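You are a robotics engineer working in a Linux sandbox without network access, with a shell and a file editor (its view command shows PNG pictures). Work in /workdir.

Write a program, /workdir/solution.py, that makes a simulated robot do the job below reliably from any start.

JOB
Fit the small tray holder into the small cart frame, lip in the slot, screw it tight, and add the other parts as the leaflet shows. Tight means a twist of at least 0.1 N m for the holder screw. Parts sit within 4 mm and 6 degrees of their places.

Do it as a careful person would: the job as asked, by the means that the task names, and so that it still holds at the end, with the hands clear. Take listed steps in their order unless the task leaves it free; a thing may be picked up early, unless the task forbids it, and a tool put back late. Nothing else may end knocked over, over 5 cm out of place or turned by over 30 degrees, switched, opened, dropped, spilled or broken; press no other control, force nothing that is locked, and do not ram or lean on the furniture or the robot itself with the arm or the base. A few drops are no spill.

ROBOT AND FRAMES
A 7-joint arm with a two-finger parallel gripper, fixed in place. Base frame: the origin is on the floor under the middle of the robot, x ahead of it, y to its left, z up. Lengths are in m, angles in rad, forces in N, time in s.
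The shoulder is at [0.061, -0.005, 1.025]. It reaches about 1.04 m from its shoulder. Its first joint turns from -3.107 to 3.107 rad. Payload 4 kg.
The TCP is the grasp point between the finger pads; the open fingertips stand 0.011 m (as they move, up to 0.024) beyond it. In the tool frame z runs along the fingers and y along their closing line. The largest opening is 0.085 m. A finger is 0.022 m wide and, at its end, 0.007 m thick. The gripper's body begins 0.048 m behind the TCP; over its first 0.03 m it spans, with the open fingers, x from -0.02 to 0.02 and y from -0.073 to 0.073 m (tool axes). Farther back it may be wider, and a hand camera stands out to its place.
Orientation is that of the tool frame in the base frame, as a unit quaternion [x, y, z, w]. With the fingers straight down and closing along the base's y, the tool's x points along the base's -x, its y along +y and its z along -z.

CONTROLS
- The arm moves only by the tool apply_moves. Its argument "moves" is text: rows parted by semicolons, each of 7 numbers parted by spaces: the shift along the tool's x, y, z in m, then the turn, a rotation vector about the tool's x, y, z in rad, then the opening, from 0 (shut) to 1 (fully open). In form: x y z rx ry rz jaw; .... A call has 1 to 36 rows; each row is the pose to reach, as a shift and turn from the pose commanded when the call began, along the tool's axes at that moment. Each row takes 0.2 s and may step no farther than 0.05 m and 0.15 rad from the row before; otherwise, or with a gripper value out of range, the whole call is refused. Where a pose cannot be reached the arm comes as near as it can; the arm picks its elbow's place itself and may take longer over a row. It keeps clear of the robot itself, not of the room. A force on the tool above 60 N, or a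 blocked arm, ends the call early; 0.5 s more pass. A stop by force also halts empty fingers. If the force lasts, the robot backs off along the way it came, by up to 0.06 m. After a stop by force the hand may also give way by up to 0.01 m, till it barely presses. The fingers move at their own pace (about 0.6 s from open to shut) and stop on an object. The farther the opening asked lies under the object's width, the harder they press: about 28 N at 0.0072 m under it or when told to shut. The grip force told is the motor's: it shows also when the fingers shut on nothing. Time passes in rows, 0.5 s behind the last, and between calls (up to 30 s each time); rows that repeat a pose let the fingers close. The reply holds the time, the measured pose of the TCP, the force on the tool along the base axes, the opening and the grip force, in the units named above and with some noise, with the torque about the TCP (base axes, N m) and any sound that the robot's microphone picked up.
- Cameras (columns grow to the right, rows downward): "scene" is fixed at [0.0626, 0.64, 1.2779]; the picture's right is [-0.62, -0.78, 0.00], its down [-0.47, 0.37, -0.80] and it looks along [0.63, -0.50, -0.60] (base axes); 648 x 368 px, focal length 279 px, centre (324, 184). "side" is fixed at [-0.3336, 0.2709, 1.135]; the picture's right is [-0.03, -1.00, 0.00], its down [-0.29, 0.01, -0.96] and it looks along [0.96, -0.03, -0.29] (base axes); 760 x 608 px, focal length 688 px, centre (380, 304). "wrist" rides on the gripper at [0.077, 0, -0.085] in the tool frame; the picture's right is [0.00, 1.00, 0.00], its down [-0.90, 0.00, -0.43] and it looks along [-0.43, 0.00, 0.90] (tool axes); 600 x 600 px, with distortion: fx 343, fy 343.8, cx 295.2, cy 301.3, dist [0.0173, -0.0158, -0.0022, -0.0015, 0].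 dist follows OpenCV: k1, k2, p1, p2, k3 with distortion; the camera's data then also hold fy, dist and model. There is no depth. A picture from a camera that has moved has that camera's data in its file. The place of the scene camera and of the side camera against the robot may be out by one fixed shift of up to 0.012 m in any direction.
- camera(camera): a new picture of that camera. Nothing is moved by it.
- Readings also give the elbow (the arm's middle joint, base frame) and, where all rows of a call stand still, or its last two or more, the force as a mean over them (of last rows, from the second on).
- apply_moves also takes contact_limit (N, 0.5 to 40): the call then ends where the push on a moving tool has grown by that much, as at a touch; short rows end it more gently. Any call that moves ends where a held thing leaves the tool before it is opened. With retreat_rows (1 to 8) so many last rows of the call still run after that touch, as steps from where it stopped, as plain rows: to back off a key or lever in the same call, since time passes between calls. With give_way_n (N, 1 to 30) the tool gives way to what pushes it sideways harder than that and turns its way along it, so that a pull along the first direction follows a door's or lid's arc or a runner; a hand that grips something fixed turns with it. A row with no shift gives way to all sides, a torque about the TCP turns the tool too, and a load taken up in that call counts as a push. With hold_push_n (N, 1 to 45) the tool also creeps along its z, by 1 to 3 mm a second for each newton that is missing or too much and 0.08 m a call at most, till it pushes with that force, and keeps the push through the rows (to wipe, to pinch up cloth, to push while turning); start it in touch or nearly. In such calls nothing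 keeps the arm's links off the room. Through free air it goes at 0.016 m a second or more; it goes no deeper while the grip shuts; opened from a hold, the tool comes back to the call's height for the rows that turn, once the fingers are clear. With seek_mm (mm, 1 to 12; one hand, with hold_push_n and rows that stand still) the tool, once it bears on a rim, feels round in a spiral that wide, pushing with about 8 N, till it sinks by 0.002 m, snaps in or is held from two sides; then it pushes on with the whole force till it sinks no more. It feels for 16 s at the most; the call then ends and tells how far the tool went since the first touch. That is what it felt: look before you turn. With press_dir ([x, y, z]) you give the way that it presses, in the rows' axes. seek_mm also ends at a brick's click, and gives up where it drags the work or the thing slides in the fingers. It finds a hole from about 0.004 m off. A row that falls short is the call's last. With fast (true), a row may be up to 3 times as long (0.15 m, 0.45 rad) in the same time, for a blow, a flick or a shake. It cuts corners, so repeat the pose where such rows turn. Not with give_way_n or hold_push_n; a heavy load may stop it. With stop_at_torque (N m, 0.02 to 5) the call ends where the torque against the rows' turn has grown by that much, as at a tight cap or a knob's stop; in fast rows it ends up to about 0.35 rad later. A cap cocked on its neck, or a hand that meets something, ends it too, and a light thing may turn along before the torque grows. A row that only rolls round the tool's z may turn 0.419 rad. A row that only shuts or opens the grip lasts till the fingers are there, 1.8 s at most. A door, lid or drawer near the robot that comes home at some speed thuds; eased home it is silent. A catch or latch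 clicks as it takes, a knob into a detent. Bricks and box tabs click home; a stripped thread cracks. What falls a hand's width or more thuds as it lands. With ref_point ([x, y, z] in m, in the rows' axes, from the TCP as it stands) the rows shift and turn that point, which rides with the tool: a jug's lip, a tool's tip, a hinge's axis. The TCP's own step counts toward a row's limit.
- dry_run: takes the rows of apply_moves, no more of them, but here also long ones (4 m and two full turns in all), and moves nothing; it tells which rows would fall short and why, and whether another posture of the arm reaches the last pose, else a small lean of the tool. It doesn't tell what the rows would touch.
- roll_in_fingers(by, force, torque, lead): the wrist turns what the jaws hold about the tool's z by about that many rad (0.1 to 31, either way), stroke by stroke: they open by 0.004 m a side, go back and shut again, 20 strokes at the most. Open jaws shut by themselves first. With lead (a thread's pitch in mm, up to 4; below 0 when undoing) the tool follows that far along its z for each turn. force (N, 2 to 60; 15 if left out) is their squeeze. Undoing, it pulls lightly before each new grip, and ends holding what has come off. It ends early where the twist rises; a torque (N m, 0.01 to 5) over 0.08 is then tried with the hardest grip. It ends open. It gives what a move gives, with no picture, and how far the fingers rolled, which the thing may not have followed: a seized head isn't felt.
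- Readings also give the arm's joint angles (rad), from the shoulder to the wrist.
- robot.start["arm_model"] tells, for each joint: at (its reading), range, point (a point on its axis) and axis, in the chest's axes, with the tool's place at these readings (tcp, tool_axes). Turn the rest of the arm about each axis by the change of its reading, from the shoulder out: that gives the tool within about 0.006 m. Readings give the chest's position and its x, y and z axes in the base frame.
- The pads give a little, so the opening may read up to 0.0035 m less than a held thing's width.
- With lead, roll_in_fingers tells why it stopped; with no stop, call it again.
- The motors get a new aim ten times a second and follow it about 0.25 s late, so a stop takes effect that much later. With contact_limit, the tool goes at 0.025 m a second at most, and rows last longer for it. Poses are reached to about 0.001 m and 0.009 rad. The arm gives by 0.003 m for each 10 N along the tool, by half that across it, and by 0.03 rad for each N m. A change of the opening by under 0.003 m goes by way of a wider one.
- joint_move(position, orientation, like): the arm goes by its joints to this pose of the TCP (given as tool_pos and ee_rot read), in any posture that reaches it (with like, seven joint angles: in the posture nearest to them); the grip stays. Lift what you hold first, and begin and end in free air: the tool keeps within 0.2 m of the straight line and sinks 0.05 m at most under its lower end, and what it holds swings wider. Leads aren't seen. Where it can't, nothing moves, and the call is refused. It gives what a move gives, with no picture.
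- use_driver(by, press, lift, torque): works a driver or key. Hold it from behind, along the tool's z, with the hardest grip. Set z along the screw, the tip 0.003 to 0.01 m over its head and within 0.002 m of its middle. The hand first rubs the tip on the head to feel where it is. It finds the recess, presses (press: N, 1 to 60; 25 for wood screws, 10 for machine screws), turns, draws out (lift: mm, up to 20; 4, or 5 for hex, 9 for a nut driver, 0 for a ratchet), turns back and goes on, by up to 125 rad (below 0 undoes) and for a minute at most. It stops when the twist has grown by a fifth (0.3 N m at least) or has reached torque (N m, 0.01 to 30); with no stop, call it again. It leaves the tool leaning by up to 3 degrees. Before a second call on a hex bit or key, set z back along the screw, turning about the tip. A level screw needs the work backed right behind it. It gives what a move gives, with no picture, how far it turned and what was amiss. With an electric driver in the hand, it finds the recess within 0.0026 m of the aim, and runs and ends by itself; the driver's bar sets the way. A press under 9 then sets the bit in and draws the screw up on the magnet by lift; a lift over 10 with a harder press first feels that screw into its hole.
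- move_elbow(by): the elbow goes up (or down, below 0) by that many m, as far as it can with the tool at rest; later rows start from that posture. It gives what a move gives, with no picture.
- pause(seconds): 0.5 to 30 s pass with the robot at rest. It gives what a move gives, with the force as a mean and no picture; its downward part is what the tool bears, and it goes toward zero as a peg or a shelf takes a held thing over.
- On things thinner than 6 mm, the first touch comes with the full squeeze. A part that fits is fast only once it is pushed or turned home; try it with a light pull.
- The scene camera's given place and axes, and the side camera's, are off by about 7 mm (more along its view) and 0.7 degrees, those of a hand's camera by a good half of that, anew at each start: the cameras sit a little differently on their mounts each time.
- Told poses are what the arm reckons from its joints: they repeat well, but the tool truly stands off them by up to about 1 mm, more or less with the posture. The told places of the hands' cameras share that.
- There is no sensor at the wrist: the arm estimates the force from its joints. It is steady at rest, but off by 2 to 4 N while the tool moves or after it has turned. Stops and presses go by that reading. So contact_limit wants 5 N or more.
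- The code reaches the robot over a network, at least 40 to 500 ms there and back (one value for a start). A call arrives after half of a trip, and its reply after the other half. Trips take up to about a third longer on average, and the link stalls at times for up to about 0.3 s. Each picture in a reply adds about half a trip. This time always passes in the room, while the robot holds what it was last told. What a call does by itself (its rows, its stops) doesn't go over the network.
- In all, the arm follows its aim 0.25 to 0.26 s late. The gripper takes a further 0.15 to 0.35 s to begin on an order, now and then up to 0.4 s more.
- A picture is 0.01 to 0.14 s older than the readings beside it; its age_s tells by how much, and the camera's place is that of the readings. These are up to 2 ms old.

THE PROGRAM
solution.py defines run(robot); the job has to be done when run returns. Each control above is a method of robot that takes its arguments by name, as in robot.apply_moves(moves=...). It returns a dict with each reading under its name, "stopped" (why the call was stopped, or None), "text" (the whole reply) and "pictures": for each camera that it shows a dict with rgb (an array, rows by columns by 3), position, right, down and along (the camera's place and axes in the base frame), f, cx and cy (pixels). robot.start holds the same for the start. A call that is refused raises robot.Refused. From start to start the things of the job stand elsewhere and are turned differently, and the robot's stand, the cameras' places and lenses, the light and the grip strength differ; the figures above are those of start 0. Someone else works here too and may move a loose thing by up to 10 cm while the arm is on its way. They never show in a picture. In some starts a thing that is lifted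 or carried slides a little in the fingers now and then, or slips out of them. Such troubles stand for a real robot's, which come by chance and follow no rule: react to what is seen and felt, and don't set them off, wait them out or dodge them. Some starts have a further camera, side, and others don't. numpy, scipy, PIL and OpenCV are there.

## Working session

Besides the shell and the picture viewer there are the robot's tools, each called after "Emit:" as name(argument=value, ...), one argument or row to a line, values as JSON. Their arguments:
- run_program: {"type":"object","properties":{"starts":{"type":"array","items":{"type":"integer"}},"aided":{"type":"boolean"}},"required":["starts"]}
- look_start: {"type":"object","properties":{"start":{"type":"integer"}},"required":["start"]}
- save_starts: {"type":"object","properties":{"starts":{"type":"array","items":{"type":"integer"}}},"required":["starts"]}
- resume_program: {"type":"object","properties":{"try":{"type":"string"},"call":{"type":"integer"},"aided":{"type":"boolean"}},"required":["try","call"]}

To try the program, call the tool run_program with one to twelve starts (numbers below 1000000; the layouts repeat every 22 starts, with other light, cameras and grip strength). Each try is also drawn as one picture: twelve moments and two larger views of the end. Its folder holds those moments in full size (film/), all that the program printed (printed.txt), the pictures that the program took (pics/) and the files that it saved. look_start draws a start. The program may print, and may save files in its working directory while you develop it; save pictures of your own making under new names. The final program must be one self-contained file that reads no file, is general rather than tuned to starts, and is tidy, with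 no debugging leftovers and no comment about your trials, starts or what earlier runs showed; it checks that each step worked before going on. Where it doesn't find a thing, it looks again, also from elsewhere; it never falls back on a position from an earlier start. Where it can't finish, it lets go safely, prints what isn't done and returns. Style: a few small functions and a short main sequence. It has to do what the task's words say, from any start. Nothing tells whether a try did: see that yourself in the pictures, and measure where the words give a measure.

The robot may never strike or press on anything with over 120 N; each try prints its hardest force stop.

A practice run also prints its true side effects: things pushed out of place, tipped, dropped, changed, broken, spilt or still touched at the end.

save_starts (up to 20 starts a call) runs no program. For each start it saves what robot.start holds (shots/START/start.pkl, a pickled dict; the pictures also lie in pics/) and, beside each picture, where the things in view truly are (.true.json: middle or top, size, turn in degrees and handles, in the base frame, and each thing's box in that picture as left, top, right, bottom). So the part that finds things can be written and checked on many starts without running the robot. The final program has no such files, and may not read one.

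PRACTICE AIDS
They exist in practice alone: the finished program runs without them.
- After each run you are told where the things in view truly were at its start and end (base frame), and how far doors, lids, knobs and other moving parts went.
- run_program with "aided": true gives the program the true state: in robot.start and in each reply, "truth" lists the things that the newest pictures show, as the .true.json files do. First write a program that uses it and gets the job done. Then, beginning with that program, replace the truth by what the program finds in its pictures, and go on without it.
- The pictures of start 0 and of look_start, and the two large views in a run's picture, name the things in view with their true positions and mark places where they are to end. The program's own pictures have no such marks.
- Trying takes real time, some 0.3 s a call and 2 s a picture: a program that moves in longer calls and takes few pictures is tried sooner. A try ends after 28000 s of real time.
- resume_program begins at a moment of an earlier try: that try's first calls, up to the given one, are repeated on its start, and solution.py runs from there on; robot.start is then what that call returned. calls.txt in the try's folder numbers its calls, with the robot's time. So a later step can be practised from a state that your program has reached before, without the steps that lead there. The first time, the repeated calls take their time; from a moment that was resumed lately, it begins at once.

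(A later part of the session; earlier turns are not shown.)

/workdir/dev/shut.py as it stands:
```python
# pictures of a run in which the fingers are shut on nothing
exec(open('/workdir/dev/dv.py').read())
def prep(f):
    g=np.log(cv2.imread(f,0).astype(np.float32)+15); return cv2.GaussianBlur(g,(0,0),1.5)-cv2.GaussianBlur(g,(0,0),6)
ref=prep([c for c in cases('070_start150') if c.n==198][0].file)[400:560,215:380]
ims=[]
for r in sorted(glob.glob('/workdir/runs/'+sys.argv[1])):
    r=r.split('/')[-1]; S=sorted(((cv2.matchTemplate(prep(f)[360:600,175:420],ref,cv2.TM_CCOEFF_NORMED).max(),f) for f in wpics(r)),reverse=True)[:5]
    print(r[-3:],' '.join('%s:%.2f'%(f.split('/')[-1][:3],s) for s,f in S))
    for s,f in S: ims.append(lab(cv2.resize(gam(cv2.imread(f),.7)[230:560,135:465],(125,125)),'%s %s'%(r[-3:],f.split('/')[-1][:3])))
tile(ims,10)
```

Emit:
run_program(
  starts=[169,170,171,172,173,174,175,176,177,178,179,180],
)

```text
start 169: the program ran to its end; ended at 1162 s after 424 calls; force stops 0; side effects: none; picture: runs/072_start169/film.png
truly, at the start (base frame, m): small tray holder middle [0.469, 0.049, 0.769], turned 173.0 degrees; grease cup middle [0.482, -0.392, 0.755], turned -6.0 degrees; foil insert middle [0.388, -0.54, 0.756], turned 134.0 degrees; small drip tray middle [0.66, -0.471, 0.763], turned -6.0 degrees; drain strainer middle [0.729, 0.102, 0.754], turned 90.0 degrees; holder screw middle [0.84, 0.095, 0.751], turned 117.0 degrees; holder screw middle [0.716, -0.228, 0.751], turned -76.0 degrees; hose clip middle [0.565, -0.153, 0.757], turned -179.0 degrees
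truly, at the end (base frame, m): small tray holder middle [0.527, -0.205, 0.816], turned -90.0 degrees; grease cup middle [0.53, -0.206, 0.776], turned -91.0 degrees; foil insert middle [0.53, -0.206, 0.779], turned 89.0 degrees; small drip tray middle [0.531, -0.206, 0.83], turned -91.0 degrees; drain strainer middle [0.531, -0.206, 0.816], turned 54.0 degrees; holder screw middle [0.43, -0.264, 0.82], turned 106.0 degrees; holder screw middle [0.43, -0.148, 0.82], turned -91.0 degrees; hose clip middle [0.529, -0.312, 0.834], turned 89.0 degrees

start 170: the program ran to its end; ended at 1353 s after 458 calls; force stops 0; side effects: none; picture: runs/072_start170/film.png
truly, at the start (base frame, m): small tray holder middle [0.723, -0.038, 0.769], turned -135.0 degrees; grease cup middle [0.292, -0.415, 0.755], turned 17.0 degrees; foil insert middle [0.177, -0.538, 0.756], turned -135.0 degrees; small drip tray middle [0.47, -0.576, 0.763], turned -60.0 degrees; drain strainer middle [0.53, -0.117, 0.754], turned -43.0 degrees; holder screw middle [0.669, -0.281, 0.751], turned 158.0 degrees; hose clip middle [0.704, -0.209, 0.757], turned -113.0 degrees
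truly, at the end (base frame, m): small tray holder middle [0.581, -0.305, 0.816], turned -135.0 degrees; grease cup middle [0.583, -0.307, 0.776], turned -135.0 degrees; foil insert middle [0.584, -0.308, 0.779], turned 45.0 degrees; small drip tray middle [0.583, -0.308, 0.83], turned -135.0 degrees; drain strainer middle [0.583, -0.308, 0.816], turned -45.0 degrees; holder screw middle [0.471, -0.279, 0.82], turned 102.0 degrees; holder screw middle [0.553, -0.197, 0.82], turned 82.0 degrees; hose clip middle [0.507, -0.383, 0.834], turned -135.0 degrees

start 171: the program ran to its end; ended at 1155 s after 367 calls; force stops 0; side effects: none; picture: runs/072_start171/film.png
truly, at the start (base frame, m): small tray holder middle [0.397, 0.139, 0.769], turned -1.0 degrees; grease cup middle [0.57, -0.071, 0.755], turned -92.0 degrees; foil insert middle [0.455, -0.615, 0.756], turned 16.0 degrees; small drip tray middle [0.484, -0.403, 0.763], turned 19.0 degrees; drain strainer middle [0.529, 0.188, 0.754], turned 147.0 degrees; holder screw middle [0.742, 0.153, 0.751], turned 74.0 degrees; holder screw middle [0.685, 0.232, 0.751], turned -101.0 degrees; hose clip middle [0.704, -0.027, 0.757], turned 152.0 degrees
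truly, at the end (base frame, m): small tray holder middle [0.526, -0.105, 0.816], turned -90.0 degrees; grease cup middle [0.53, -0.106, 0.776], turned 90.0 degrees; foil insert middle [0.529, -0.105, 0.779], turned -90.0 degrees; small drip tray middle [0.529, -0.105, 0.83], turned -90.0 degrees; drain strainer middle [0.53, -0.104, 0.816], turned 120.0 degrees; holder screw middle [0.43, -0.164, 0.82], turned 7.0 degrees; holder screw middle [0.43, -0.048, 0.82], turned -170.0 degrees; hose clip middle [0.529, -0.212, 0.834], turned 90.0 degrees; grease catcher leaflet middle [0.861, -0.164, 0.873], turned -91.0 degrees

start 172: the program ran to its end; ended at 2251 s after 790 calls; force stops 0; side effects: none; picture: runs/072_start172/film.png
truly, at the start (base frame, m): small tray holder middle [0.374, 0.126, 0.769], turned -92.0 degrees; grease cup middle [0.42, -0.349, 0.755], turned 50.0 degrees; foil insert middle [0.342, -0.561, 0.756], turned -19.0 degrees; small drip tray middle [0.593, -0.429, 0.763], turned 1.0 degrees; drain strainer middle [0.527, -0.171, 0.754], turned -127.0 degrees; holder screw middle [0.509, -0.077, 0.751], turned -101.0 degrees; holder screw middle [0.512, 0.162, 0.751], turned 15.0 degrees; hose clip middle [0.398, -0.014, 0.757], turned -146.0 degrees; cross screwdriver middle [0.465, 0.269, 0.755], turned 2.0 degrees
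truly, at the end (base frame, m): small tray holder middle [0.476, -0.155, 0.816], turned -90.0 degrees; grease cup middle [0.479, -0.157, 0.776], turned 90.0 degrees; foil insert middle [0.48, -0.156, 0.779], turned -90.0 degrees; small drip tray middle [0.48, -0.154, 0.83], turned -90.0 degrees; drain strainer middle [0.48, -0.153, 0.816], turned -124.0 degrees; holder screw middle [0.38, -0.214, 0.82], turned -84.0 degrees; hose clip middle [0.479, -0.262, 0.834], turned 90.0 degrees; grease catcher leaflet middle [0.788, -0.115, 0.873], turned -90.0 degrees

start 173: the program ran to its end; ended at 1443 s after 498 calls; force stops 0; side effects: none; picture: runs/072_start173/film.png
truly, at the start (base frame, m): small tray holder middle [0.496, -0.002, 0.769], turned -88.0 degrees; grease cup middle [0.506, -0.491, 0.755], turned 138.0 degrees; foil insert middle [0.446, -0.701, 0.756], turned 54.0 degrees; small drip tray middle [0.719, -0.601, 0.763], turned -116.0 degrees; drain strainer middle [0.595, -0.236, 0.754], turned 122.0 degrees; holder screw middle [0.63, 0.032, 0.751], turned 68.0 degrees; holder screw middle [0.741, 0.052, 0.751], turned -90.0 degrees; hose clip middle [0.743, 0.093, 0.749], turned 177.0 degrees; cross screwdriver middle [0.629, 0.188, 0.755], turned -1.0 degrees
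truly, at the end (base frame, m): small tray holder middle [0.577, -0.256, 0.816], turned -90.0 degrees; grease cup middle [0.58, -0.256, 0.776], turned 90.0 degrees; foil insert middle [0.582, -0.257, 0.779], turned 90.0 degrees; small drip tray middle [0.581, -0.255, 0.83], turned -91.0 degrees; drain strainer middle [0.58, -0.256, 0.816], turned 124.0 degrees; holder screw middle [0.48, -0.198, 0.82], turned 26.0 degrees; holder screw middle [0.48, -0.314, 0.82], turned 114.0 degrees; hose clip middle [0.579, -0.362, 0.834], turned -89.0 degrees

start 174: the program ran to its end; ended at 1437 s after 466 calls; force stops 0; side effects: none; picture: runs/072_start174/film.png
truly, at the start (base frame, m): small tray holder middle [0.271, 0.383, 0.769], turned -45.0 degrees; grease cup middle [0.412, 0.107, 0.755], turned -117.0 degrees; foil insert middle [0.753, -0.137, 0.756], turned -151.0 degrees; small drip tray middle [0.724, 0.091, 0.763], turned 55.0 degrees; drain strainer middle [0.579, 0.232, 0.754], turned 56.0 degrees; holder screw middle [0.602, 0.376, 0.751], turned -148.0 degrees; holder screw middle [0.571, 0.165, 0.751], turned -9.0 degrees; hose clip middle [0.282, 0.163, 0.757], turned -39.0 degrees; grease catcher leaflet middle [0.691, 0.494, 0.873], turned -48.0 degrees
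truly, at the end (base frame, m): small tray holder middle [0.518, 0.227, 0.816], turned -45.0 degrees; grease cup middle [0.521, 0.229, 0.776], turned -45.0 degrees; foil insert middle [0.52, 0.229, 0.779], turned 134.0 degrees; small drip tray middle [0.52, 0.231, 0.83], turned -45.0 degrees; drain strainer middle [0.52, 0.23, 0.816], turned 55.0 degrees; holder screw middle [0.409, 0.199, 0.82], turned -11.0 degrees; holder screw middle [0.491, 0.117, 0.82], turned 8.0 degrees; hose clip middle [0.595, 0.153, 0.834], turned -45.0 degrees

start 175: the program ran to its end; ended at 2597 s after 678 calls; force stops 0; side effects: gc cup on the floor; picture: runs/072_start175/film.png
truly, at the start (base frame, m): small tray holder middle [0.341, 0.302, 0.769], turned -58.0 degrees; grease cup middle [0.618, -0.072, 0.755], turned 112.0 degrees; foil insert middle [0.704, -0.195, 0.756], turned -27.0 degrees; small drip tray middle [0.857, -0.039, 0.763], turned -121.0 degrees; drain strainer middle [0.657, 0.118, 0.754], turned -23.0 degrees; holder screw middle [0.497, 0.499, 0.751], turned -37.0 degrees; holder screw middle [0.524, 0.567, 0.751], turned -84.0 degrees; hose clip middle [0.585, 0.432, 0.757], turned -92.0 degrees; cross screwdriver middle [0.239, 0.414, 0.755], turned 46.0 degrees
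truly, at the end (base frame, m): small tray holder middle [0.589, 0.156, 0.816], turned -45.0 degrees; grease cup middle [0.383, -0.431, 0.015], turned 142.0 degrees; foil insert middle [0.704, -0.195, 0.756], turned -27.0 degrees; small drip tray middle [0.857, -0.039, 0.763], turned -121.0 degrees; drain strainer middle [0.515, 0.375, 0.761], turned 66.0 degrees; holder screw middle [0.562, 0.046, 0.82], turned -98.0 degrees; holder screw middle [0.48, 0.128, 0.82], turned -150.0 degrees; hose clip middle [0.585, 0.432, 0.757], turned -92.0 degrees
Stopped: the grease cup is not to be seen. Not done: put the screwdriver back, hang in the cup, lay in the foil insert, lay on the drip tray, put in the strainer, push in the hose clip.

start 176: the program ran to its end; ended at 1414 s after 454 calls; force stops 0; side effects: none; picture: runs/072_start176/film.png
truly, at the start (base frame, m): small tray holder middle [0.283, 0.402, 0.769], turned -38.0 degrees; grease cup middle [0.605, 0.047, 0.755], turned 130.0 degrees; foil insert middle [0.787, -0.012, 0.756], turned 98.0 degrees; small drip tray middle [0.756, 0.229, 0.763], turned 154.0 degrees; drain strainer middle [0.521, 0.264, 0.754], turned -140.0 degrees; holder screw middle [0.598, 0.487, 0.751], turned 141.0 degrees; holder screw middle [0.592, 0.34, 0.751], turned -101.0 degrees; hose clip middle [0.468, 0.613, 0.757], turned 4.0 degrees
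truly, at the end (base frame, m): small tray holder middle [0.517, 0.298, 0.816], turned -45.0 degrees; grease cup middle [0.519, 0.299, 0.776], turned 135.0 degrees; foil insert middle [0.519, 0.3, 0.779], turned 135.0 degrees; small drip tray middle [0.519, 0.301, 0.83], turned -45.0 degrees; drain strainer middle [0.519, 0.301, 0.816], turned -139.0 degrees; holder screw middle [0.409, 0.27, 0.82], turned 69.0 degrees; holder screw middle [0.491, 0.188, 0.82], turned -140.0 degrees; hose clip middle [0.595, 0.224, 0.834], turned 135.0 degrees

start 177: the program ran to its end; ended at 1190 s after 387 calls; force stops 0; side effects: none; picture: runs/072_start177/film.png
truly, at the start (base frame, m): small tray holder middle [0.482, 0.229, 0.769], turned 92.0 degrees; grease cup middle [0.456, -0.266, 0.755], turned 25.0 degrees; foil insert middle [0.507, -0.518, 0.756], turned 20.0 degrees; small drip tray middle [0.725, -0.398, 0.763], turned -104.0 degrees; drain strainer middle [0.675, 0.372, 0.754], turned -57.0 degrees; holder screw middle [0.511, 0.08, 0.751], turned 129.0 degrees; holder screw middle [0.631, 0.014, 0.751], turned -120.0 degrees; hose clip middle [0.652, -0.021, 0.757], turned -89.0 degrees; cross screwdriver middle [0.51, 0.394, 0.755], turned 25.0 degrees
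truly, at the end (base frame, m): small tray holder middle [0.576, -0.055, 0.816], turned -90.0 degrees; grease cup middle [0.58, -0.057, 0.776], turned -91.0 degrees; foil insert middle [0.58, -0.056, 0.779], turned -91.0 degrees; small drip tray middle [0.58, -0.056, 0.83], turned -90.0 degrees; drain strainer middle [0.58, -0.056, 0.816], turned -93.0 degrees; holder screw middle [0.48, 0.002, 0.82], turned 164.0 degrees; holder screw middle [0.48, -0.114, 0.82], turned 170.0 degrees; hose clip middle [0.579, -0.162, 0.834], turned -90.0 degrees

start 178: the program ran to its end; ended at 1893 s after 623 calls; force stops 0; side effects: none; picture: runs/072_start178/film.png
truly, at the start (base frame, m): small tray holder middle [0.331, 0.285, 0.769], turned -41.0 degrees; grease cup middle [0.521, 0.148, 0.755], turned 139.0 degrees; foil insert middle [0.802, -0.247, 0.756], turned -121.0 degrees; small drip tray middle [0.779, -0.035, 0.763], turned -48.0 degrees; drain strainer middle [0.655, 0.148, 0.754], turned 74.0 degrees; holder screw middle [0.506, 0.255, 0.751], turned 135.0 degrees; holder screw middle [0.514, 0.289, 0.751], turned -80.0 degrees; hose clip middle [0.417, 0.392, 0.749], turned 66.0 degrees; grease catcher leaflet middle [0.742, 0.421, 0.873], turned -45.0 degrees; cross screwdriver middle [0.222, 0.392, 0.755], turned 50.0 degrees
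truly, at the end (base frame, m): small tray holder middle [0.589, 0.156, 0.816], turned -45.0 degrees; grease cup middle [0.592, 0.158, 0.776], turned -45.0 degrees; foil insert middle [0.593, 0.158, 0.779], turned 135.0 degrees; small drip tray middle [0.593, 0.158, 0.83], turned -45.0 degrees; drain strainer middle [0.593, 0.158, 0.816], turned 166.0 degrees; holder screw middle [0.562, 0.046, 0.82], turned 136.0 degrees; holder screw middle [0.48, 0.128, 0.82], turned -34.0 degrees; hose clip middle [0.666, 0.082, 0.834], turned 135.0 degrees

start 179: the program ran to its end; ended at 1460 s after 476 calls; force stops 0; side effects: none; picture: runs/072_start179/film.png
truly, at the start (base frame, m): small tray holder middle [0.48, -0.155, 0.769], turned -130.0 degrees; grease cup middle [0.086, -0.446, 0.755], turned 150.0 degrees; foil insert middle [-0.016, -0.617, 0.756], turned 131.0 degrees; small drip tray middle [0.224, -0.612, 0.763], turned 139.0 degrees; drain strainer middle [0.224, -0.287, 0.754], turned 119.0 degrees; holder screw middle [0.418, -0.379, 0.751], turned 159.0 degrees; holder screw middle [0.804, -0.347, 0.751], turned 142.0 degrees; hose clip middle [0.326, -0.354, 0.757], turned 76.0 degrees; grease catcher leaflet middle [0.561, -0.602, 0.873], turned -128.0 degrees
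truly, at the end (base frame, m): small tray holder middle [0.334, -0.411, 0.816], turned -135.0 degrees; grease cup middle [0.335, -0.414, 0.776], turned 45.0 degrees; foil insert middle [0.335, -0.414, 0.779], turned 45.0 degrees; small drip tray middle [0.338, -0.414, 0.83], turned -135.0 degrees; drain strainer middle [0.338, -0.414, 0.816], turned 123.0 degrees; holder screw middle [0.223, -0.385, 0.82], turned 59.0 degrees; holder screw middle [0.305, -0.303, 0.82], turned 71.0 degrees; hose clip middle [0.259, -0.489, 0.834], turned 44.0 degrees; grease catcher leaflet middle [0.561, -0.602, 0.873], turned -128.0 degrees

start 180: the program ran to its end; ended at 741 s after 194 calls; force stops 0; side effects: none; picture: runs/072_start180/film.png
truly, at the start (base frame, m): small tray holder middle [0.573, 0.07, 0.769], turned -89.0 degrees; grease cup middle [0.461, -0.251, 0.755], turned -79.0 degrees; foil insert middle [0.519, -0.562, 0.756], turned -109.0 degrees; small drip tray middle [0.699, -0.527, 0.763], turned -87.0 degrees; drain strainer middle [0.478, -0.063, 0.754], turned -55.0 degrees; holder screw middle [0.794, -0.074, 0.751], turned 134.0 degrees; holder screw middle [0.707, 0.203, 0.751], turned 43.0 degrees; hose clip middle [0.577, -0.222, 0.757], turned -122.0 degrees
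truly, at the end (base frame, m): small tray holder middle [0.629, -0.166, 0.839], turned -105.0 degrees; grease cup middle [0.461, -0.432, 0.755], turned 11.0 degrees; foil insert middle [0.519, -0.562, 0.756], turned -109.0 degrees; small drip tray middle [0.699, -0.527, 0.763], turned -87.0 degrees; drain strainer middle [0.478, -0.063, 0.754], turned -55.0 degrees; holder screw middle [0.794, -0.074, 0.751], turned 134.0 degrees; holder screw middle [0.707, 0.203, 0.751], turned 43.0 degrees; hose clip middle [0.729, 0.05, 0.762], turned -89.0 degrees
Stopped: the hand cannot get at the tray holder. Not done: fit the holder, put in the first screw, put in the second screw, tighten the screws, put the screwdriver back, hang in the cup, lay in the foil insert, lay on the drip tray, put in the strainer, push in the hose clip.
```

```bash
cd /workdir; ls runs | tail -15; ls runs/072_start175 runs/072_start175/film; ls runs/072_start175/pics | wc -l; cat runs/072_start175/printed.txt; cat runs/072_start180/printed.txt; python dev/shut.py '072_*'
```

```text
071_start166
071_start167
071_start168
072_start169
072_start170
072_start171
072_start172
072_start173
072_start174
072_start175
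072_start176
072_start177
072_start178
072_start179
072_start180
runs/072_start175:
calls.txt
film
film.png
pics
printed.txt
solution.py

runs/072_start175/film:
00_0s.png
01_39s.png
02_76s.png
03_166s.png
04_273s.png
05_519s.png
06_788s.png
07_1092s.png
08_1516s.png
09_1942s.png
10_2286s.png
11_2597s.png
408
Stopped: the grease cup is not to be seen. Not done: put the screwdriver back, hang in the cup, lay in the foil insert, lay on the drip tray, put in the strainer, push in the hose clip.
Stopped: the hand cannot get at the tray holder. Not done: fit the holder, put in the first screw, put in the second screw, tighten the screws, put the screwdriver back, hang in the cup, lay in the foil insert, lay on the drip tray, put in the strainer, push in the hose clip.
169 104:0.75 200:0.43 151:0.43 154:0.42 202:0.42
170 246:0.75 290:0.36 095:0.35 065:0.34 456:0.34
171 363:0.34 184:0.32 365:0.31 182:0.31 401:0.29
172 791:0.75 585:0.71 111:0.63 189:0.41 187:0.40
173 107:0.42 109:0.40 061:0.37 153:0.36 155:0.35
174 110:0.48 086:0.40 157:0.37 485:0.36 064:0.35
175 251:0.79 067:0.44 113:0.38 110:0.36 159:0.35
176 180:0.46 089:0.39 178:0.39 086:0.36 066:0.34
177 385:0.36 387:0.34 090:0.34 088:0.33 138:0.32
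178 506:0.78 526:0.59 468:0.50 067:0.50 213:0.46
179 089:0.66 484:0.36 454:0.35 482:0.35 465:0.35
180 091:0.74 065:0.29 115:0.23 118:0.23 108:0.22
```

```bash
cd /workdir; cat dev/p7_job.py
```

```text
# ---------------------------------------------------------------- looking round the bench

FRAME_LABEL = np.array([[(x, y, 83.7) for x in range(26, 62, 2)] for y in range(99, 109, 2)]) * MM
MOUNT_PLAY = (4, 4, 4, 0.5, 0.5, 0.5)
SURVEY = [(-240, -50), (-470, -50), (-470, 200), (-240, 200), (0, 210),
          (260, 200), (490, 150), (490, -50), (260, -50), (0, -150)]
THREE_SIDES = (-100, -12), (0, 22), (100, -12)  # roll and lean of the hand for a close look


class Bench:
    """Knows where the things are."""

    def __init__(self, robot):
        self.robot, self.arm, self.things = robot, Arm(robot), catalogue()
        (self.frame, self.leaflet, self.block, self.holder, self.tray, self.cup, self.foil,
         self.driver, self.strainer, self.clip, *self.screws) = self.things
        self.held = self.grip = self.planned = self.origin = self.share = None
        self.loose, self.given_way = list(SCREW_HOLES), []

    def others(self, thing=None):
        known = [(t.shape, t.pose) for t in self.things if t.pose is not None and t is not thing]
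        return known + [(SURROUNDS, self.frame.pose)]

    def bodies(self):
        """What rides with the tool."""
        return hand(np.eye(4), self.arm.width) + ([(self.held.shape, inv(self.grip.tool))] if self.held else [])

    def route(self, goal):
        """The stops on the way to a pose: by high places near the robot if something is in between."""
        arm = self.arm
        bodies = self.bodies() + hand(np.eye(4), arm.opening)[:self.held is None]

        def snags(stops):
            path = [T for start, stop in zip([None] + stops, stops) for T in arm.path(stop, 60, start)]
            hits = collides(bodies, [arm.aim] + path, self.others(self.held), 7)
            return sum(not reachable(T) for T in path) + hits * (3 if stops[1:] else 1000)

        routes = [[goal]] + [[high_place(arm.aim, lean), high_place(goal, lean), goal] for lean in (1, 0.5, 0)]
        return next((stops for stops in routes if not snags(stops)), None) or min(routes, key=snags)

    def follow(self, stops):
        """Go from stop to stop; False if a joint comes to its end on the way."""
        for stop in stops:
            stopped = self.arm.move(stop, 40)
            need(not stopped, stopped)
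            if self.arm.short and not close(self.arm.at, stop, 20, 10):
                return False
        return True

    def travel(self, goal, exactly=True):
        """Go to a pose through free air. If the arm winds itself up, set its posture right and go again."""
        arm = self.arm
        if not self.follow(self.route(goal)) or (exactly and not self.held and arm.wound_up()):
            arm.move(high_place(arm.aim))
            with suppress(self.robot.Refused):
                arm.swing(high_place(arm.aim))
            self.follow(self.route(goal))
        if abs(arm.joints[2]) > 0.6:
            arm.read(self.robot.move_elbow(by=0.3))
        if exactly and not close(arm.at, goal, 1.5, 1.2):
            arm.go(goal)

    def look_at(self, point, distance, roll=0, lean=0):
        """A list with one view of a point, or with none if the hand cannot get there."""
        T = viewpoint(point, distance, roll, lean)
        if T is None or collides(self.bodies(), [T, T], self.others(), 15):
            return []
        self.travel(T, exactly=False)
        return [self.arm.look()]

    def find_frame(self):
        """Find the frame, and tell its rear by the label there."""
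        arm, frame, views = self.arm, self.frame, []

        def view_from_afar(point, distance):
            arm.swing(viewpoint(point, distance, lean=8))
            self.robot.pause(seconds=0.5)
            return arm.look()

        for azimuth in (30, -30, 0, 60, -60):
            views.append(view_from_afar(apply(deg(z=azimuth), (0.55, 0, BENCH_Z)), 500))
            found = matches(frame, frame.rests, views, (pose((0.45, 0, BENCH_Z)), 0.45, 0.8), [])
            T = max(found, key=lambda match: match.score).pose
            if len(views) > 1 and viewpoint(T[:3, 3], 400) is not None:
                view = view_from_afar(T[:3, 3], 400)
                fits = [fit(FRAME, U, [view], play=(15, 15, 5, 0, 0, 5), reach=16) for U in turns(T, 90)]
                T, share = max(fits, key=lambda pair: pair[1] + 2 * view.contrast(apply(pair[0], FRAME_LABEL)))
                if share > 0.5:
                    frame.pose = pose((BENCH_Z - T[2, 3]) * UP) @ T
                    return view
        raise Fault("the frame is not to be seen")

    def take_stock(self):
        """Measure the frame from all sides, which also tells how the camera sits, and find everything else."""
        frame, views = self.frame, [self.find_frame()]
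        for distance, roll, lean in ((330, 55, -10), (330, -125, 0), (330, 125, 0), (300, 0, 32)):
            views += self.look_at(apply(frame.pose, UP * 0.05), distance, roll, lean)
            frame.pose, _ = fit(FRAME, frame.pose, views, reach=16, mount_play=MOUNT_PLAY)
        for x, y in SURVEY:
            views += self.look_at((frame.pose @ mm(x, y))[:3, 3], 380)
        frame.pose, share = fit(FRAME, frame.pose, views, mount_play=MOUNT_PLAY)
        need(share > 0.5, "the frame could not be measured")
        for thing in self.things[1:]:
            y, half_x, half_y = (300, 0.36, 0.2) if thing is self.leaflet else (80, 0.59, 0.32)
            area = frame.pose @ mm(0, y), half_x, half_y
            match = best_match(thing, matches(thing, thing.rests, views, area, self.others()), views, self.others())
            thing.pose = match and match.pose
        for thing in self.things[2:]:
            if thing.pose is None:
                self.seek(thing)

    def seek(self, thing):
        """Look for a thing anew: where it was last, then all over the bench."""
        points, last = [(self.frame.pose @ mm(x, y))[:3, 3] for x, y in ((0, 0), *SURVEY)], None
        if thing.pose is not None:
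            last = np.r_[thing.middle()[:2], BENCH_Z + 0.04]
            points = [last] + sorted(points, key=lambda point: norm(point - last)) + [last]
        self.arm.opening = 85
        for point in points:
            views = [view for roll, lean in THREE_SIDES for view in self.look_at(point, 300, roll, lean)]
            if match := views and search(thing, point, point is last, views, self.others(thing)[:-1]):
                thing.pose = thing.spun(match.pose)
                thing.seated = any(thing.near(seat, 12 + 4 * thing.wobble, 40) for seat in thing.seats)
                return
        raise Fault(f"the {thing.name} is not to be seen")

    def confirm(self, thing):
        """Look at a thing: False if it is not where it is thought to be; else its pose is refined."""
        view, others = self.arm.look(), self.others(thing)
        if thing.blurs(thing.pose) or len(view.outline(thing.shape, thing.pose, others)) < 20:
            return True
        T, share = thing.refit([view], others)
        if share > 0.52:
            thing.pose = T
        return share > 0.52


# ---------------------------------------------------------------- handling

TRIES = 10
ROUGHLY = 10, 5  # mm and degrees


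class Worker(Bench):
    def pick(self, thing, grip, slant=UP):
        arm = self.arm
        arm.opening = grip.free
        thing.tried += (thing.pose @ grip.tool,)
        back = thing.pose @ grip.tool @ STAND_OFF
        self.travel(cruise(back, hand(np.eye(4), grip.free), slant, thing.top(thing.pose)))
        arm.ease(back)
        need(self.confirm(thing), f"the {thing.name} is not where it was")
        arm.go(thing.pose @ grip.tool @ STAND_OFF)
        need(arm.feel(thing.pose @ grip.tool, 3) < 2.5, f"something is in the way to the {thing.name}")
        if grip.margin < 0:  # beside a wall: feel how far over the thing the pads can go
            arm.move(arm.aim @ mm(4 * np.sign(apply(inv(arm.aim), thing.middle())[0])), 0.2, contact_limit=6)
        arm.jaw(grip.squeeze)
        if arm.empty(grip):
            arm.jaw(grip.free)
            raise Fault(f"the fingers missed the {thing.name}")
        tool = grip.tool @ pose((inv(thing.pose @ grip.tool) @ arm.at)[:3, 3] * [1, 0, 1])
        self.held, self.planned, self.grip = thing, grip, grip._replace(tool=tool)
        self.origin = (thing.spun(thing.seats[-1]), self.frame) if thing.seated else (thing.pose, None)
        thing.home = thing.pose if thing.home is None else thing.home

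    def check_hold(self):
        """See that the held thing is still there, and how it sits in the fingers; returns the view."""
        arm, thing, tool, view = self.arm, self.held, self.grip.tool, self.arm.look()
        if thing is self.clip and 15 < arm.width < self.grip.width - 2:
            tool = squared(thing.shape, tool, arm.width)
        pads = arm.at @ mm(z=fingertip(arm.width) - 5)
        thing.pose, self.share = thing.in_hand(arm.at @ inv(tool), pads, view, self.others(thing))
        self.grip = self.grip._replace(tool=inv(thing.pose) @ arm.at)
        if arm.empty(self.grip) or (self.grip.squeeze and self.share < 0.45):
            self.held = None
            raise Fault(f"the {thing.name} left the fingers")
        return view

    def lift(self, slant=UP):
        out = self.held.pose[:3, 2] if self.held.seated else slant
        self.arm.ease(pose(out * self.held.rise * MM) @ self.held.pose @ self.planned.tool, 15)
        self.held.seated = False
        self.arm.go(cruise(self.arm.aim, self.bodies(), slant), 15, ROUGHLY)

    def line_up(self, goal, base, height):
        """Hold the thing so many mm over its goal and look at both; returns the corrected goal."""
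        self.arm.ease(mm(z=height) @ goal @ self.grip.tool)
        view = self.check_hold()
        if base:
            T, share = fit(base.shape, base.pose, [view], self.others(base), HARDLY, pose(goal[:3, 3]), 12)
            if share > 0.52:
                goal, base.pose = T @ inv(base.pose) @ goal, T
        return goal

    def approach(self, goals, seated):
        """Take the held thing over the goal that best suits its hold; returns that goal and the slant to leave by."""
        thing = self.held
        for _ in range(3):
            ways = [(access(thing, T, self.planned, self.others(thing), seated), T) for T in goals]
            way, goal = min(ways, key=lambda pair: pair[0].cost + 10 * thing.top(pair[1]) / MM)
            need(way.cost < np.inf, f"the {thing.name} cannot be put there as it is held")
            thing.seats += (goal,) * seated
            self.travel(cruise(mm(z=thing.rise) @ goal @ self.grip.tool, self.bodies(), way.slant))
            self.check_hold()
            if close(self.grip.tool, self.planned.tool, 6, 6):
                break
            if not seated:
                slipped = goal @ self.planned.tool @ inv(self.grip.tool)
                goals = [*goals, pose(max(0, BENCH_Z - thing.bottom(slipped)) * UP) @ slipped]
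            self.planned = self.grip
        return goal, way.slant

    def place(self, goals, base=None):
        """Lower the held thing onto the bench, or into its seat in `base`, and let go."""
        arm, thing = self.arm, self.held
        goal, slant = self.approach(goals, base is not None)
        for along_pads in (0, 0, 4, -4):
            goal = self.line_up(goal, base, thing.rise)
            tool = mm(*np.cross(arm.aim[:3, 1], UP) * along_pads + thing.hover * UP) @ goal @ self.grip.tool
            arm.heard = ""
            arm.go(mm(z=thing.rise - 5) @ tool, 5)
            gap = arm.feel(tool, 2)
            need(not arm.empty(self.grip), f"the {thing.name} left the fingers")
            if gap > thing.drop + 1.5 and not thing.pan:
                gap = arm.peck(tool) if thing is self.driver else arm.seek_hole(tool)
            if gap < thing.drop + 1.5 and ((thing, base) != (self.clip, self.frame) or arm.snap_in(tool)):
                return self.release(goal, base is not None, slant)
        raise Fault(f"the {thing.name} does not go down into its place")

    def drag(self, goal, slant):
        """Slide the held thing over the bench, and let go."""
        for T in track(self.arm.aim, mm(z=1) @ goal @ self.grip.tool)[4::4]:
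            self.arm.ease(T, 15)
        self.release(goal, False, slant)

    def release(self, goal, seated, slant=UP):
        """Let go, draw back, and see that the thing stays at the goal."""
        arm, thing = self.arm, self.held
        arm.heard = ""
        arm.jaw(self.grip.free)
        thing.pose, thing.seated, self.held = goal, seated, None
        thing.seats += (goal,) * seated
        arm.go(arm.aim @ STAND_OFF, 8)
        seen = self.confirm(thing)
        arm.go(cruise(arm.aim, self.bodies(), slant, thing.top(goal)), 20, ROUGHLY)
        if not (seen and thing.sits(goal)) or "pop" in arm.heard:
            raise Astray(f"the {thing.name} does not sit as it should")

    def bring(self, thing, goals, base=None, holds=None):
        """Take a thing to one of the goals; False if there is no way to do so."""
        for _ in range(3):
            moves = plan(thing, holds or thing.grips, goals, self.others(thing), base is not None)
            if not moves:
                return False
            move = moves[0]
            self.pick(thing, move.grip, move.slant_out)
            if not move.slide:
                self.lift(move.slant_out)
            if len(moves) == 1:
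                self.place(goals, base)
                return True
            with suppress(Astray):
                if move.slide:
                    self.drag(move.goal, move.slant_in)
                else:
                    self.place([move.goal])
            self.seek(thing)
        return False

    def clear_spots(self, thing, T):
        """Free spots for a thing near a pose, outside the frame."""
        return list(islice((U for U in free_spots(thing.shape, T, self.others(thing), 18) if not self.in_frame(U)), 60))

    def set_aside(self, thing):
        """Take a thing to where it is easier to get at: upright into its hole in the block, or else into the open.

        What lies face down is tilted until it tips over by itself.
        """
        if thing.small and self.bring(thing, turns(self.block.pose @ thing.parking, 1), self.block):
            return
        ways = [(thing.laid(), thing.grips)]
        if thing.small:
            for kind in (FROM_ALL_SIDES, ALONG_A_WALL):
                ways.append((mm(z=2) @ thing.laid(), thing.rough_grips(self.frame.pose, *kind)))
        if thing.pose[2, 2] < -0.3 and thing is not self.driver:
            ways[0] = mm(z=3) @ thing.laid(lying(thing.shape, 120 if thing.pose[2, 2] < -0.9 else 25)), thing.grips
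        with suppress(Astray):
            if not any(self.bring(thing, self.clear_spots(thing, T), holds=holds) for T, holds in ways if holds):
                self.edge_out(thing)
        self.seek(thing)

    def edge_out(self, thing):
        """Slide a thing half way toward a free spot, so that it can be held in other ways."""
        others = self.others(thing)
        for spot in islice(free_spots(thing.shape, thing.laid(), others), 30):
            if not thing.near(spot, 10, 180) and (move := slide(thing, track(thing.pose, spot)[8], others)):
                self.pick(thing, move.grip, move.slant_out)
                return self.drag(move.goal, move.slant_in)
        raise Blocked(f"the hand cannot get at the {thing.name}")

    def make_room(self, thing):
        """Set aside the loose part that lies nearest to a thing, if there is one that has not given way before."""
        for gap, other in product((15, 40, 80), self.things):
            if (other.grips and not other.seated and other not in (thing, *self.given_way)
                    and touching((other.shape, other.pose), [(thing.shape, thing.pose)], gap)):
                self.given_way.append(other)
                self.seek(other)
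                with suppress(Blocked):
                    return self.attempt(self.set_aside, other)

    def in_frame(self, T):
        return abs(apply(inv(self.frame.pose), T[:3, 3])[:2]).max() < 126 * MM

    def put(self, thing, base, seat, holds=None):
        """Put a thing into its seat in another, unless it sits there."""
        for _ in range(5):
            goals = turns(base.pose @ seat, thing.symmetry)
            there = thing.seated and thing.sits(goals[0]) and thing is not self.clip
            if there or self.bring(thing, goals, base, holds):
                return
            self.set_aside(thing)
        raise Fault(f"the {thing.name} cannot be brought in")

    def havens(self, thing):
        """Goals and bases where a held thing is safe: where it came from or in the block, else on the open bench."""
        T, base = self.origin
        yield (turns(self.block.pose @ thing.parking, 1), self.block) if thing.small and upright(T) else ([T], base)
        yield self.clear_spots(thing, thing.home)[:10], None

    def let_go(self):
        """Set down what is held, where it is safe, and draw the hand back."""
        arm, thing = self.arm, self.held
        for goals, base in self.havens(thing) if thing else []:
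            with suppress(Fault, self.robot.Refused):
                self.check_hold()
                arm.feel(cruise(arm.aim, self.bodies()), 5, 10)
                self.place(goals, base)
            if not self.held:
                break
        with suppress(Fault, self.robot.Refused):
            if self.held:
                arm.feel(pose((BENCH_Z - lowest(self.bodies(), arm.aim)) * UP) @ arm.aim, 3, 6)
        if thing:
            thing.pose, self.held = arm.at @ inv(self.grip.tool) if self.held else thing.pose, None
            arm.jaw(self.grip.free)
        if lowest(self.bodies(), arm.aim) < CRUISE_Z - 2 * MM:
            back = arm.aim @ STAND_OFF
            for goal in (back, cruise(back, self.bodies(), back[:3, 2] / back[2, 2])):
                with suppress(Fault):
                    arm.feel(goal, 5, 15)

    def withdraw(self):
        """Let go of everything and take the hand well clear of the work."""
        with suppress(Fault, self.robot.Refused):
            self.let_go()
            self.travel(high_place(self.arm.aim))

    def attempt(self, step, thing, *details):
        """Do a step with a thing; after a mishap, find the thing again and start over."""
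        for tries in range(1, TRIES + 1):
            try:
                return step(thing, *details)
            except (Fault, self.robot.Refused) as trouble:
                self.let_go()
                if tries == TRIES:
                    raise
                if isinstance(trouble, Blocked):
                    self.make_room(thing)
            self.seek(thing)

    # ------------------------------------------------------------ the steps of the job

    def clear_frame(self):
        """Take out the parts that lie in the frame, where the holder would shut them in."""
        def ease_of_grip(thing):
            return min(access(thing, thing.pose, grip, self.others(thing), False).cost for grip in thing.grips)

        while inside := [thing for thing in self.things if thing.grips and self.in_frame(thing.pose)]:
            self.attempt(self.set_aside, min(inside, key=ease_of_grip) if inside[1:] else inside[0])

    def start_screw(self, screw, hole):
        """Put a screw into its hole and run it down with the fingers."""
        arm = self.arm
        if not (screw.seated and self.in_frame(screw.pose)):
            self.put(screw, self.frame, hole)
        self.pick(screw, min(FROM_ABOVE, key=lambda grip: strain(screw.pose @ grip.tool)))
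        start, depth, down = arm.aim, 0, False
        for _ in range(10):
            reply = self.robot.roll_in_fingers(by=10, force=15, torque=0.04, lead=PITCH)
            stopped, rolled = arm.read(reply), reply["fingers rolled"]
            depth = min(depth + PITCH * rolled / (2 * np.pi), THREAD)
            if down := "twist" in stopped and (depth > THREAD - 0.5 or rolled < 1):
                break
            arm.jaw(self.grip.free)
            arm.feel(mm(z=min(0, 2.7 - depth)) @ start, 2)
        self.release(self.frame.pose @ hole @ mm(z=-THREAD), True)
        need(down, f"the {screw.name} does not run down")

    def tighten(self, hole):
        """Turn the screw in a hole with the held screwdriver until the twist is reached."""
        arm = self.arm
        head = min(turns(self.frame.pose @ hole @ mm(z=22 - THREAD), 1), key=lambda T: strain(T @ self.grip.tool))
        self.travel(cruise(head @ self.grip.tool, self.bodies()))
        for _ in range(4):
            self.check_hold()
            head = self.line_up(head, self.frame, 11)
            straight = close(self.grip.tool, self.planned.tool, 18, 30) and self.grip.tool[2, 2] < -np.cos(4 * DEG)
            need(self.share > 0.55 and straight, "the screwdriver sits askew in the fingers")
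            ready = mm(z=7) @ head @ pose(turn=turn_of(self.planned.tool)) @ pose(-inv(self.grip.tool)[:3, 3])
            arm.go(ready, 5)
            stopped = arm.read(self.robot.use_driver(by=20, press=10, lift=4, torque=0.4))
            arm.ease(mm(z=(ready - arm.aim)[2, 3] / MM + 2) @ arm.aim, 20)
            if "twist" in stopped:
                return
        raise Fault("a screw does not get tight")

    def drive_screws(self, driver):
        """Stand the screwdriver in the clip's hole, so that it can be taken from behind, and tighten the screws."""
        if self.loose:
            if not driver.seated:
                self.put(driver, self.frame, DRIVER_STAND, [grip for grip in driver.grips if not grip.cost])
            stand = driver.spun(self.frame.pose @ DRIVER_STAND)
            self.pick(driver, min(FROM_BEHIND, key=lambda grip: strain(driver.pose @ grip.tool)))
            self.lift()
            while self.loose:
                self.tighten(self.loose[-1])
                self.loose.pop()
            self.place([stand], self.frame)

    def put_back(self, driver):
        """Lay the screwdriver where it was found, if need be on another of its four sides."""
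        for _ in range(4):
            choices = [driver.home], turns(driver.home, 90)
            if driver.near(driver.home, 20, 20) or any(self.bring(driver, goals) for goals in choices):
                return
            self.set_aside(driver)
        raise Fault("the screwdriver cannot be put back")
```

View /workdir/runs/072_start175/film.png

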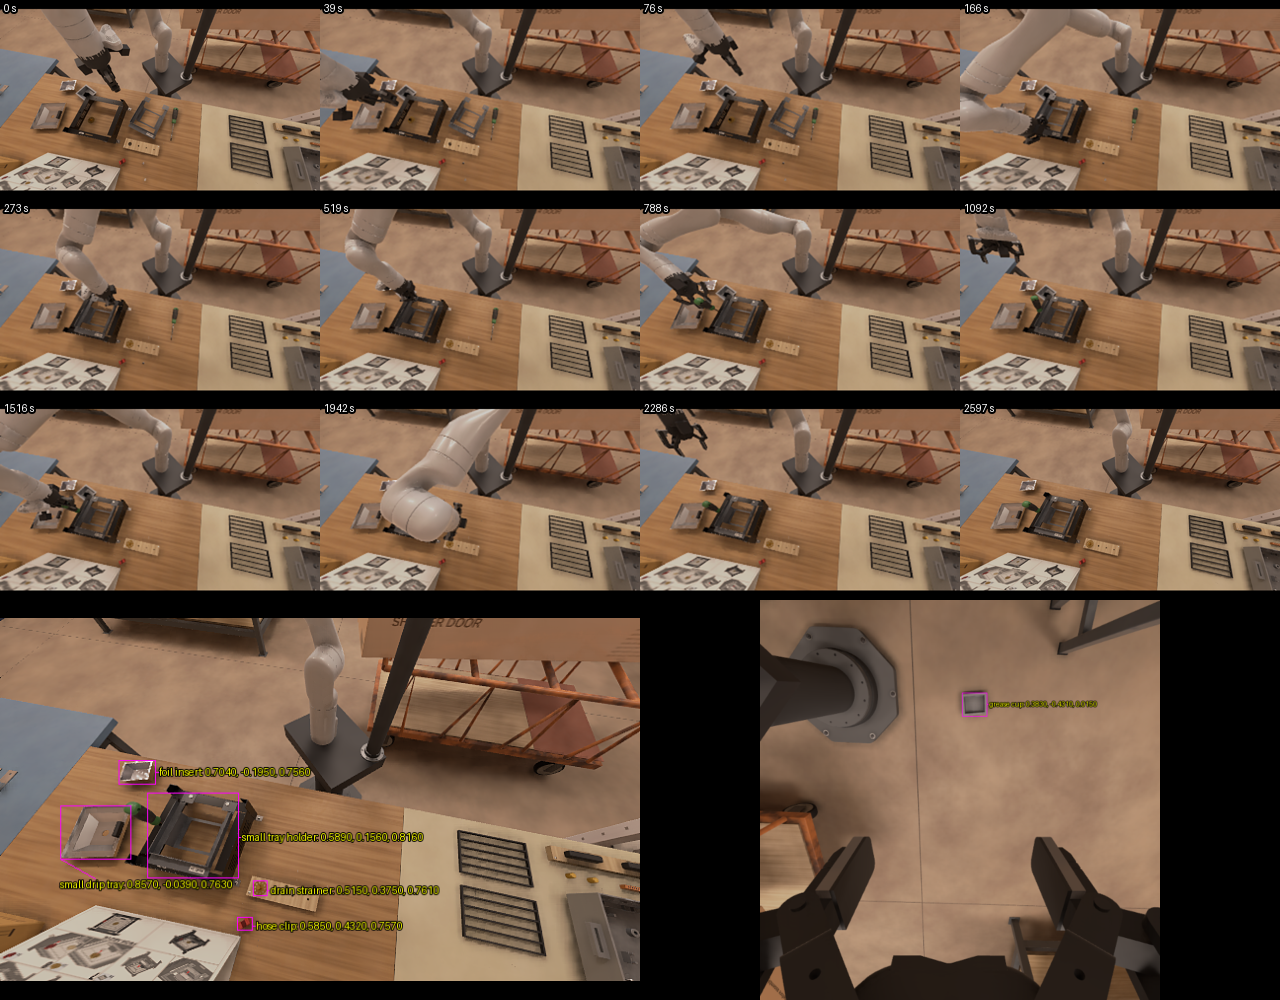

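```bash
cd /workdir; cat dev/p8_main.py; cut -c1-130 runs/072_start175/calls.txt | awk 'NR>=225 && NR<=700' | grep -v "apply_moves\|camera" | head -50; ls runs/072_start175/pics | grep png | tr '\n' ' '
```

```text
def steps(w):
    return [
        ("find the parts", w.take_stock),
        ("clear the frame", w.clear_frame),
        ("fit the holder", lambda: w.attempt(w.put, w.holder, w.frame, mm(z=47))),
        ("put in the first screw", lambda: w.attempt(w.start_screw, w.screws[0], SCREW_HOLES[0])),
        ("put in the second screw", lambda: w.attempt(w.start_screw, w.screws[1], SCREW_HOLES[1])),
        ("tighten the screws", lambda: w.attempt(w.drive_screws, w.driver)),
        ("put the screwdriver back", lambda: w.attempt(w.put_back, w.driver)),
        ("hang in the cup", lambda: w.attempt(w.put, w.cup, w.holder, mm(z=-26.8))),
        ("lay in the foil insert", lambda: w.attempt(w.put, w.foil, w.holder, mm(z=-25.3))),
        ("lay on the drip tray", lambda: w.attempt(w.put, w.tray, w.holder, mm(z=18.9))),
        ("put in the strainer", lambda: w.attempt(w.put, w.strainer, w.tray, mm(z=-5))),
        ("push in the hose clip", lambda: w.attempt(w.put, w.clip, w.frame, CLIP_HOLE, PRESSING))]


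def run(robot):
    worker = Worker(robot)
    todo = steps(worker)
    try:
        while todo:
            todo[0][1]()
            del todo[0]
    except (Fault, robot.Refused) as trouble:
        print(f"Stopped: {trouble}. Not done: {', '.join(name for name, _ in todo)}.")
    worker.withdraw()
275 1009.3 s move_elbow
337 1260.9 s use_driver
343 1287.1 s use_driver
346 1294.8 s move_elbow
353 1365.7 s use_driver
359 1425.7 s use_driver
366 1454.5 s use_driver
372 1485.0 s use_driver
410 1626.6 s use_driver
416 1667.6 s use_driver
419 1675.2 s move_elbow
472 1851.4 s move_elbow
495 1926.0 s move_elbow
499 1944.9 s move_elbow
509 1981.5 s move_elbow
542 2090.4 s move_elbow
559 2152.2 s move_elbow
563 2174.2 s move_elbow
584 2258.2 s move_elbow
607 2334.2 s move_elbow
668 2554.8 s move_elbow
672 2577.0 s move_elbow
000_scene.png 000_side.png 000_wrist.png 004_wrist.png 008_wrist.png 012_wrist.png 014_wrist.png 019_wrist.png 023_wrist.png 026_wrist.png 028_wrist.png 031_wrist.png 033_wrist.png 036_wrist.png 038_wrist.png 041_wrist.png 043_wrist.png 045_wrist.png 048_wrist.png 051_wrist.png 055_wrist.png 064_wrist.png 067_wrist.png 073_wrist.png 078_wrist.png 086_wrist.png 089_wrist.png 097_wrist.png 102_wrist.png 110_wrist.png 113_wrist.png 118_wrist.png 123_wrist.png 143_wrist.png 148_wrist.png 157_wrist.png 159_wrist.png 164_wrist.png 169_wrist.png 189_wrist.png 196_wrist.png 204_wrist.png 206_wrist.png 212_wrist.png 215_wrist.png 217_wrist.png 219_wrist.png 223_wrist.png 232_wrist.png 235_wrist.png 242_wrist.png 246_wrist.png 251_wrist.png 256_wrist.png 259_wrist.png 264_wrist.png 266_wrist.png 270_wrist.png 273_wrist.png 275_wrist.png 280_wrist.png 282_wrist.png 284_wrist.png 290_wrist.png 292_wrist.png 294_wrist.png 299_wrist.png 304_wrist.png 308_wrist.png 310_wrist.png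 312_wrist.png 318_wrist.png 320_wrist.png 322_wrist.png 327_wrist.png 329_wrist.png 331_wrist.png 336_wrist.png 340_wrist.png 344_wrist.png 349_wrist.png 351_wrist.png 353_wrist.png 356_wrist.png 358_wrist.png 360_wrist.png 363_wrist.png 366_wrist.png 368_wrist.png 371_wrist.png 378_wrist.png 380_wrist.png 385_wrist.png 387_wrist.png 395_wrist.png 397_wrist.png 402_wrist.png 404_wrist.png 408_wrist.png 411_wrist.png 416_wrist.png 418_wrist.png 422_wrist.png 426_wrist.png 428_wrist.png 430_wrist.png 437_wrist.png 441_wrist.png 443_wrist.png 445_wrist.png 448_wrist.png 455_wrist.png 457_wrist.png 462_wrist.png 464_wrist.png 471_wrist.png 473_wrist.png 475_wrist.png 481_wrist.png 485_wrist.png 487_wrist.png 489_wrist.png 493_wrist.png 500_wrist.png 502_wrist.png 507_wrist.png 510_wrist.png 512_wrist.png 514_wrist.png 516_wrist.png 518_wrist.png 521_wrist.png 525_wrist.png 527_wrist.png 529_wrist.png 534_wrist.png 536_wrist.png 538_wrist.png 543_wrist.png 545_wrist.png 548_wrist.png 553_wrist.png 555_wrist.png 557_wrist.png 563_wrist.png 567_wrist.png 571_wrist.png 576_wrist.png 578_wrist.png 580_wrist.png 586_wrist.png 588_wrist.png 590_wrist.png 592_wrist.png 594_wrist.png 597_wrist.png 600_wrist.png 602_wrist.png 604_wrist.png 609_wrist.png 611_wrist.png 614_wrist.png 619_wrist.png 621_wrist.png 623_wrist.png 626_wrist.png 628_wrist.png 630_wrist.png 632_wrist.png 634_wrist.png 636_wrist.png 640_wrist.png 642_wrist.png 644_wrist.png 650_wrist.png 652_wrist.png 654_wrist.png 659_wrist.png 661_wrist.png 664_wrist.png 667_wrist.png 669_wrist.png 671_wrist.png 676_wrist.png 680_wrist.png 685_wrist.png 690_wrist.png 692_wrist.png 694_wrist.png 699_wrist.png 701_wrist.png 703_wrist.png 705_wrist.png 707_wrist.png 709_wrist.png 712_wrist.png 714_wrist.png 716_wrist.png 722_wrist.png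 724_wrist.png 727_wrist.png 731_wrist.png 733_wrist.png 735_wrist.png 
```

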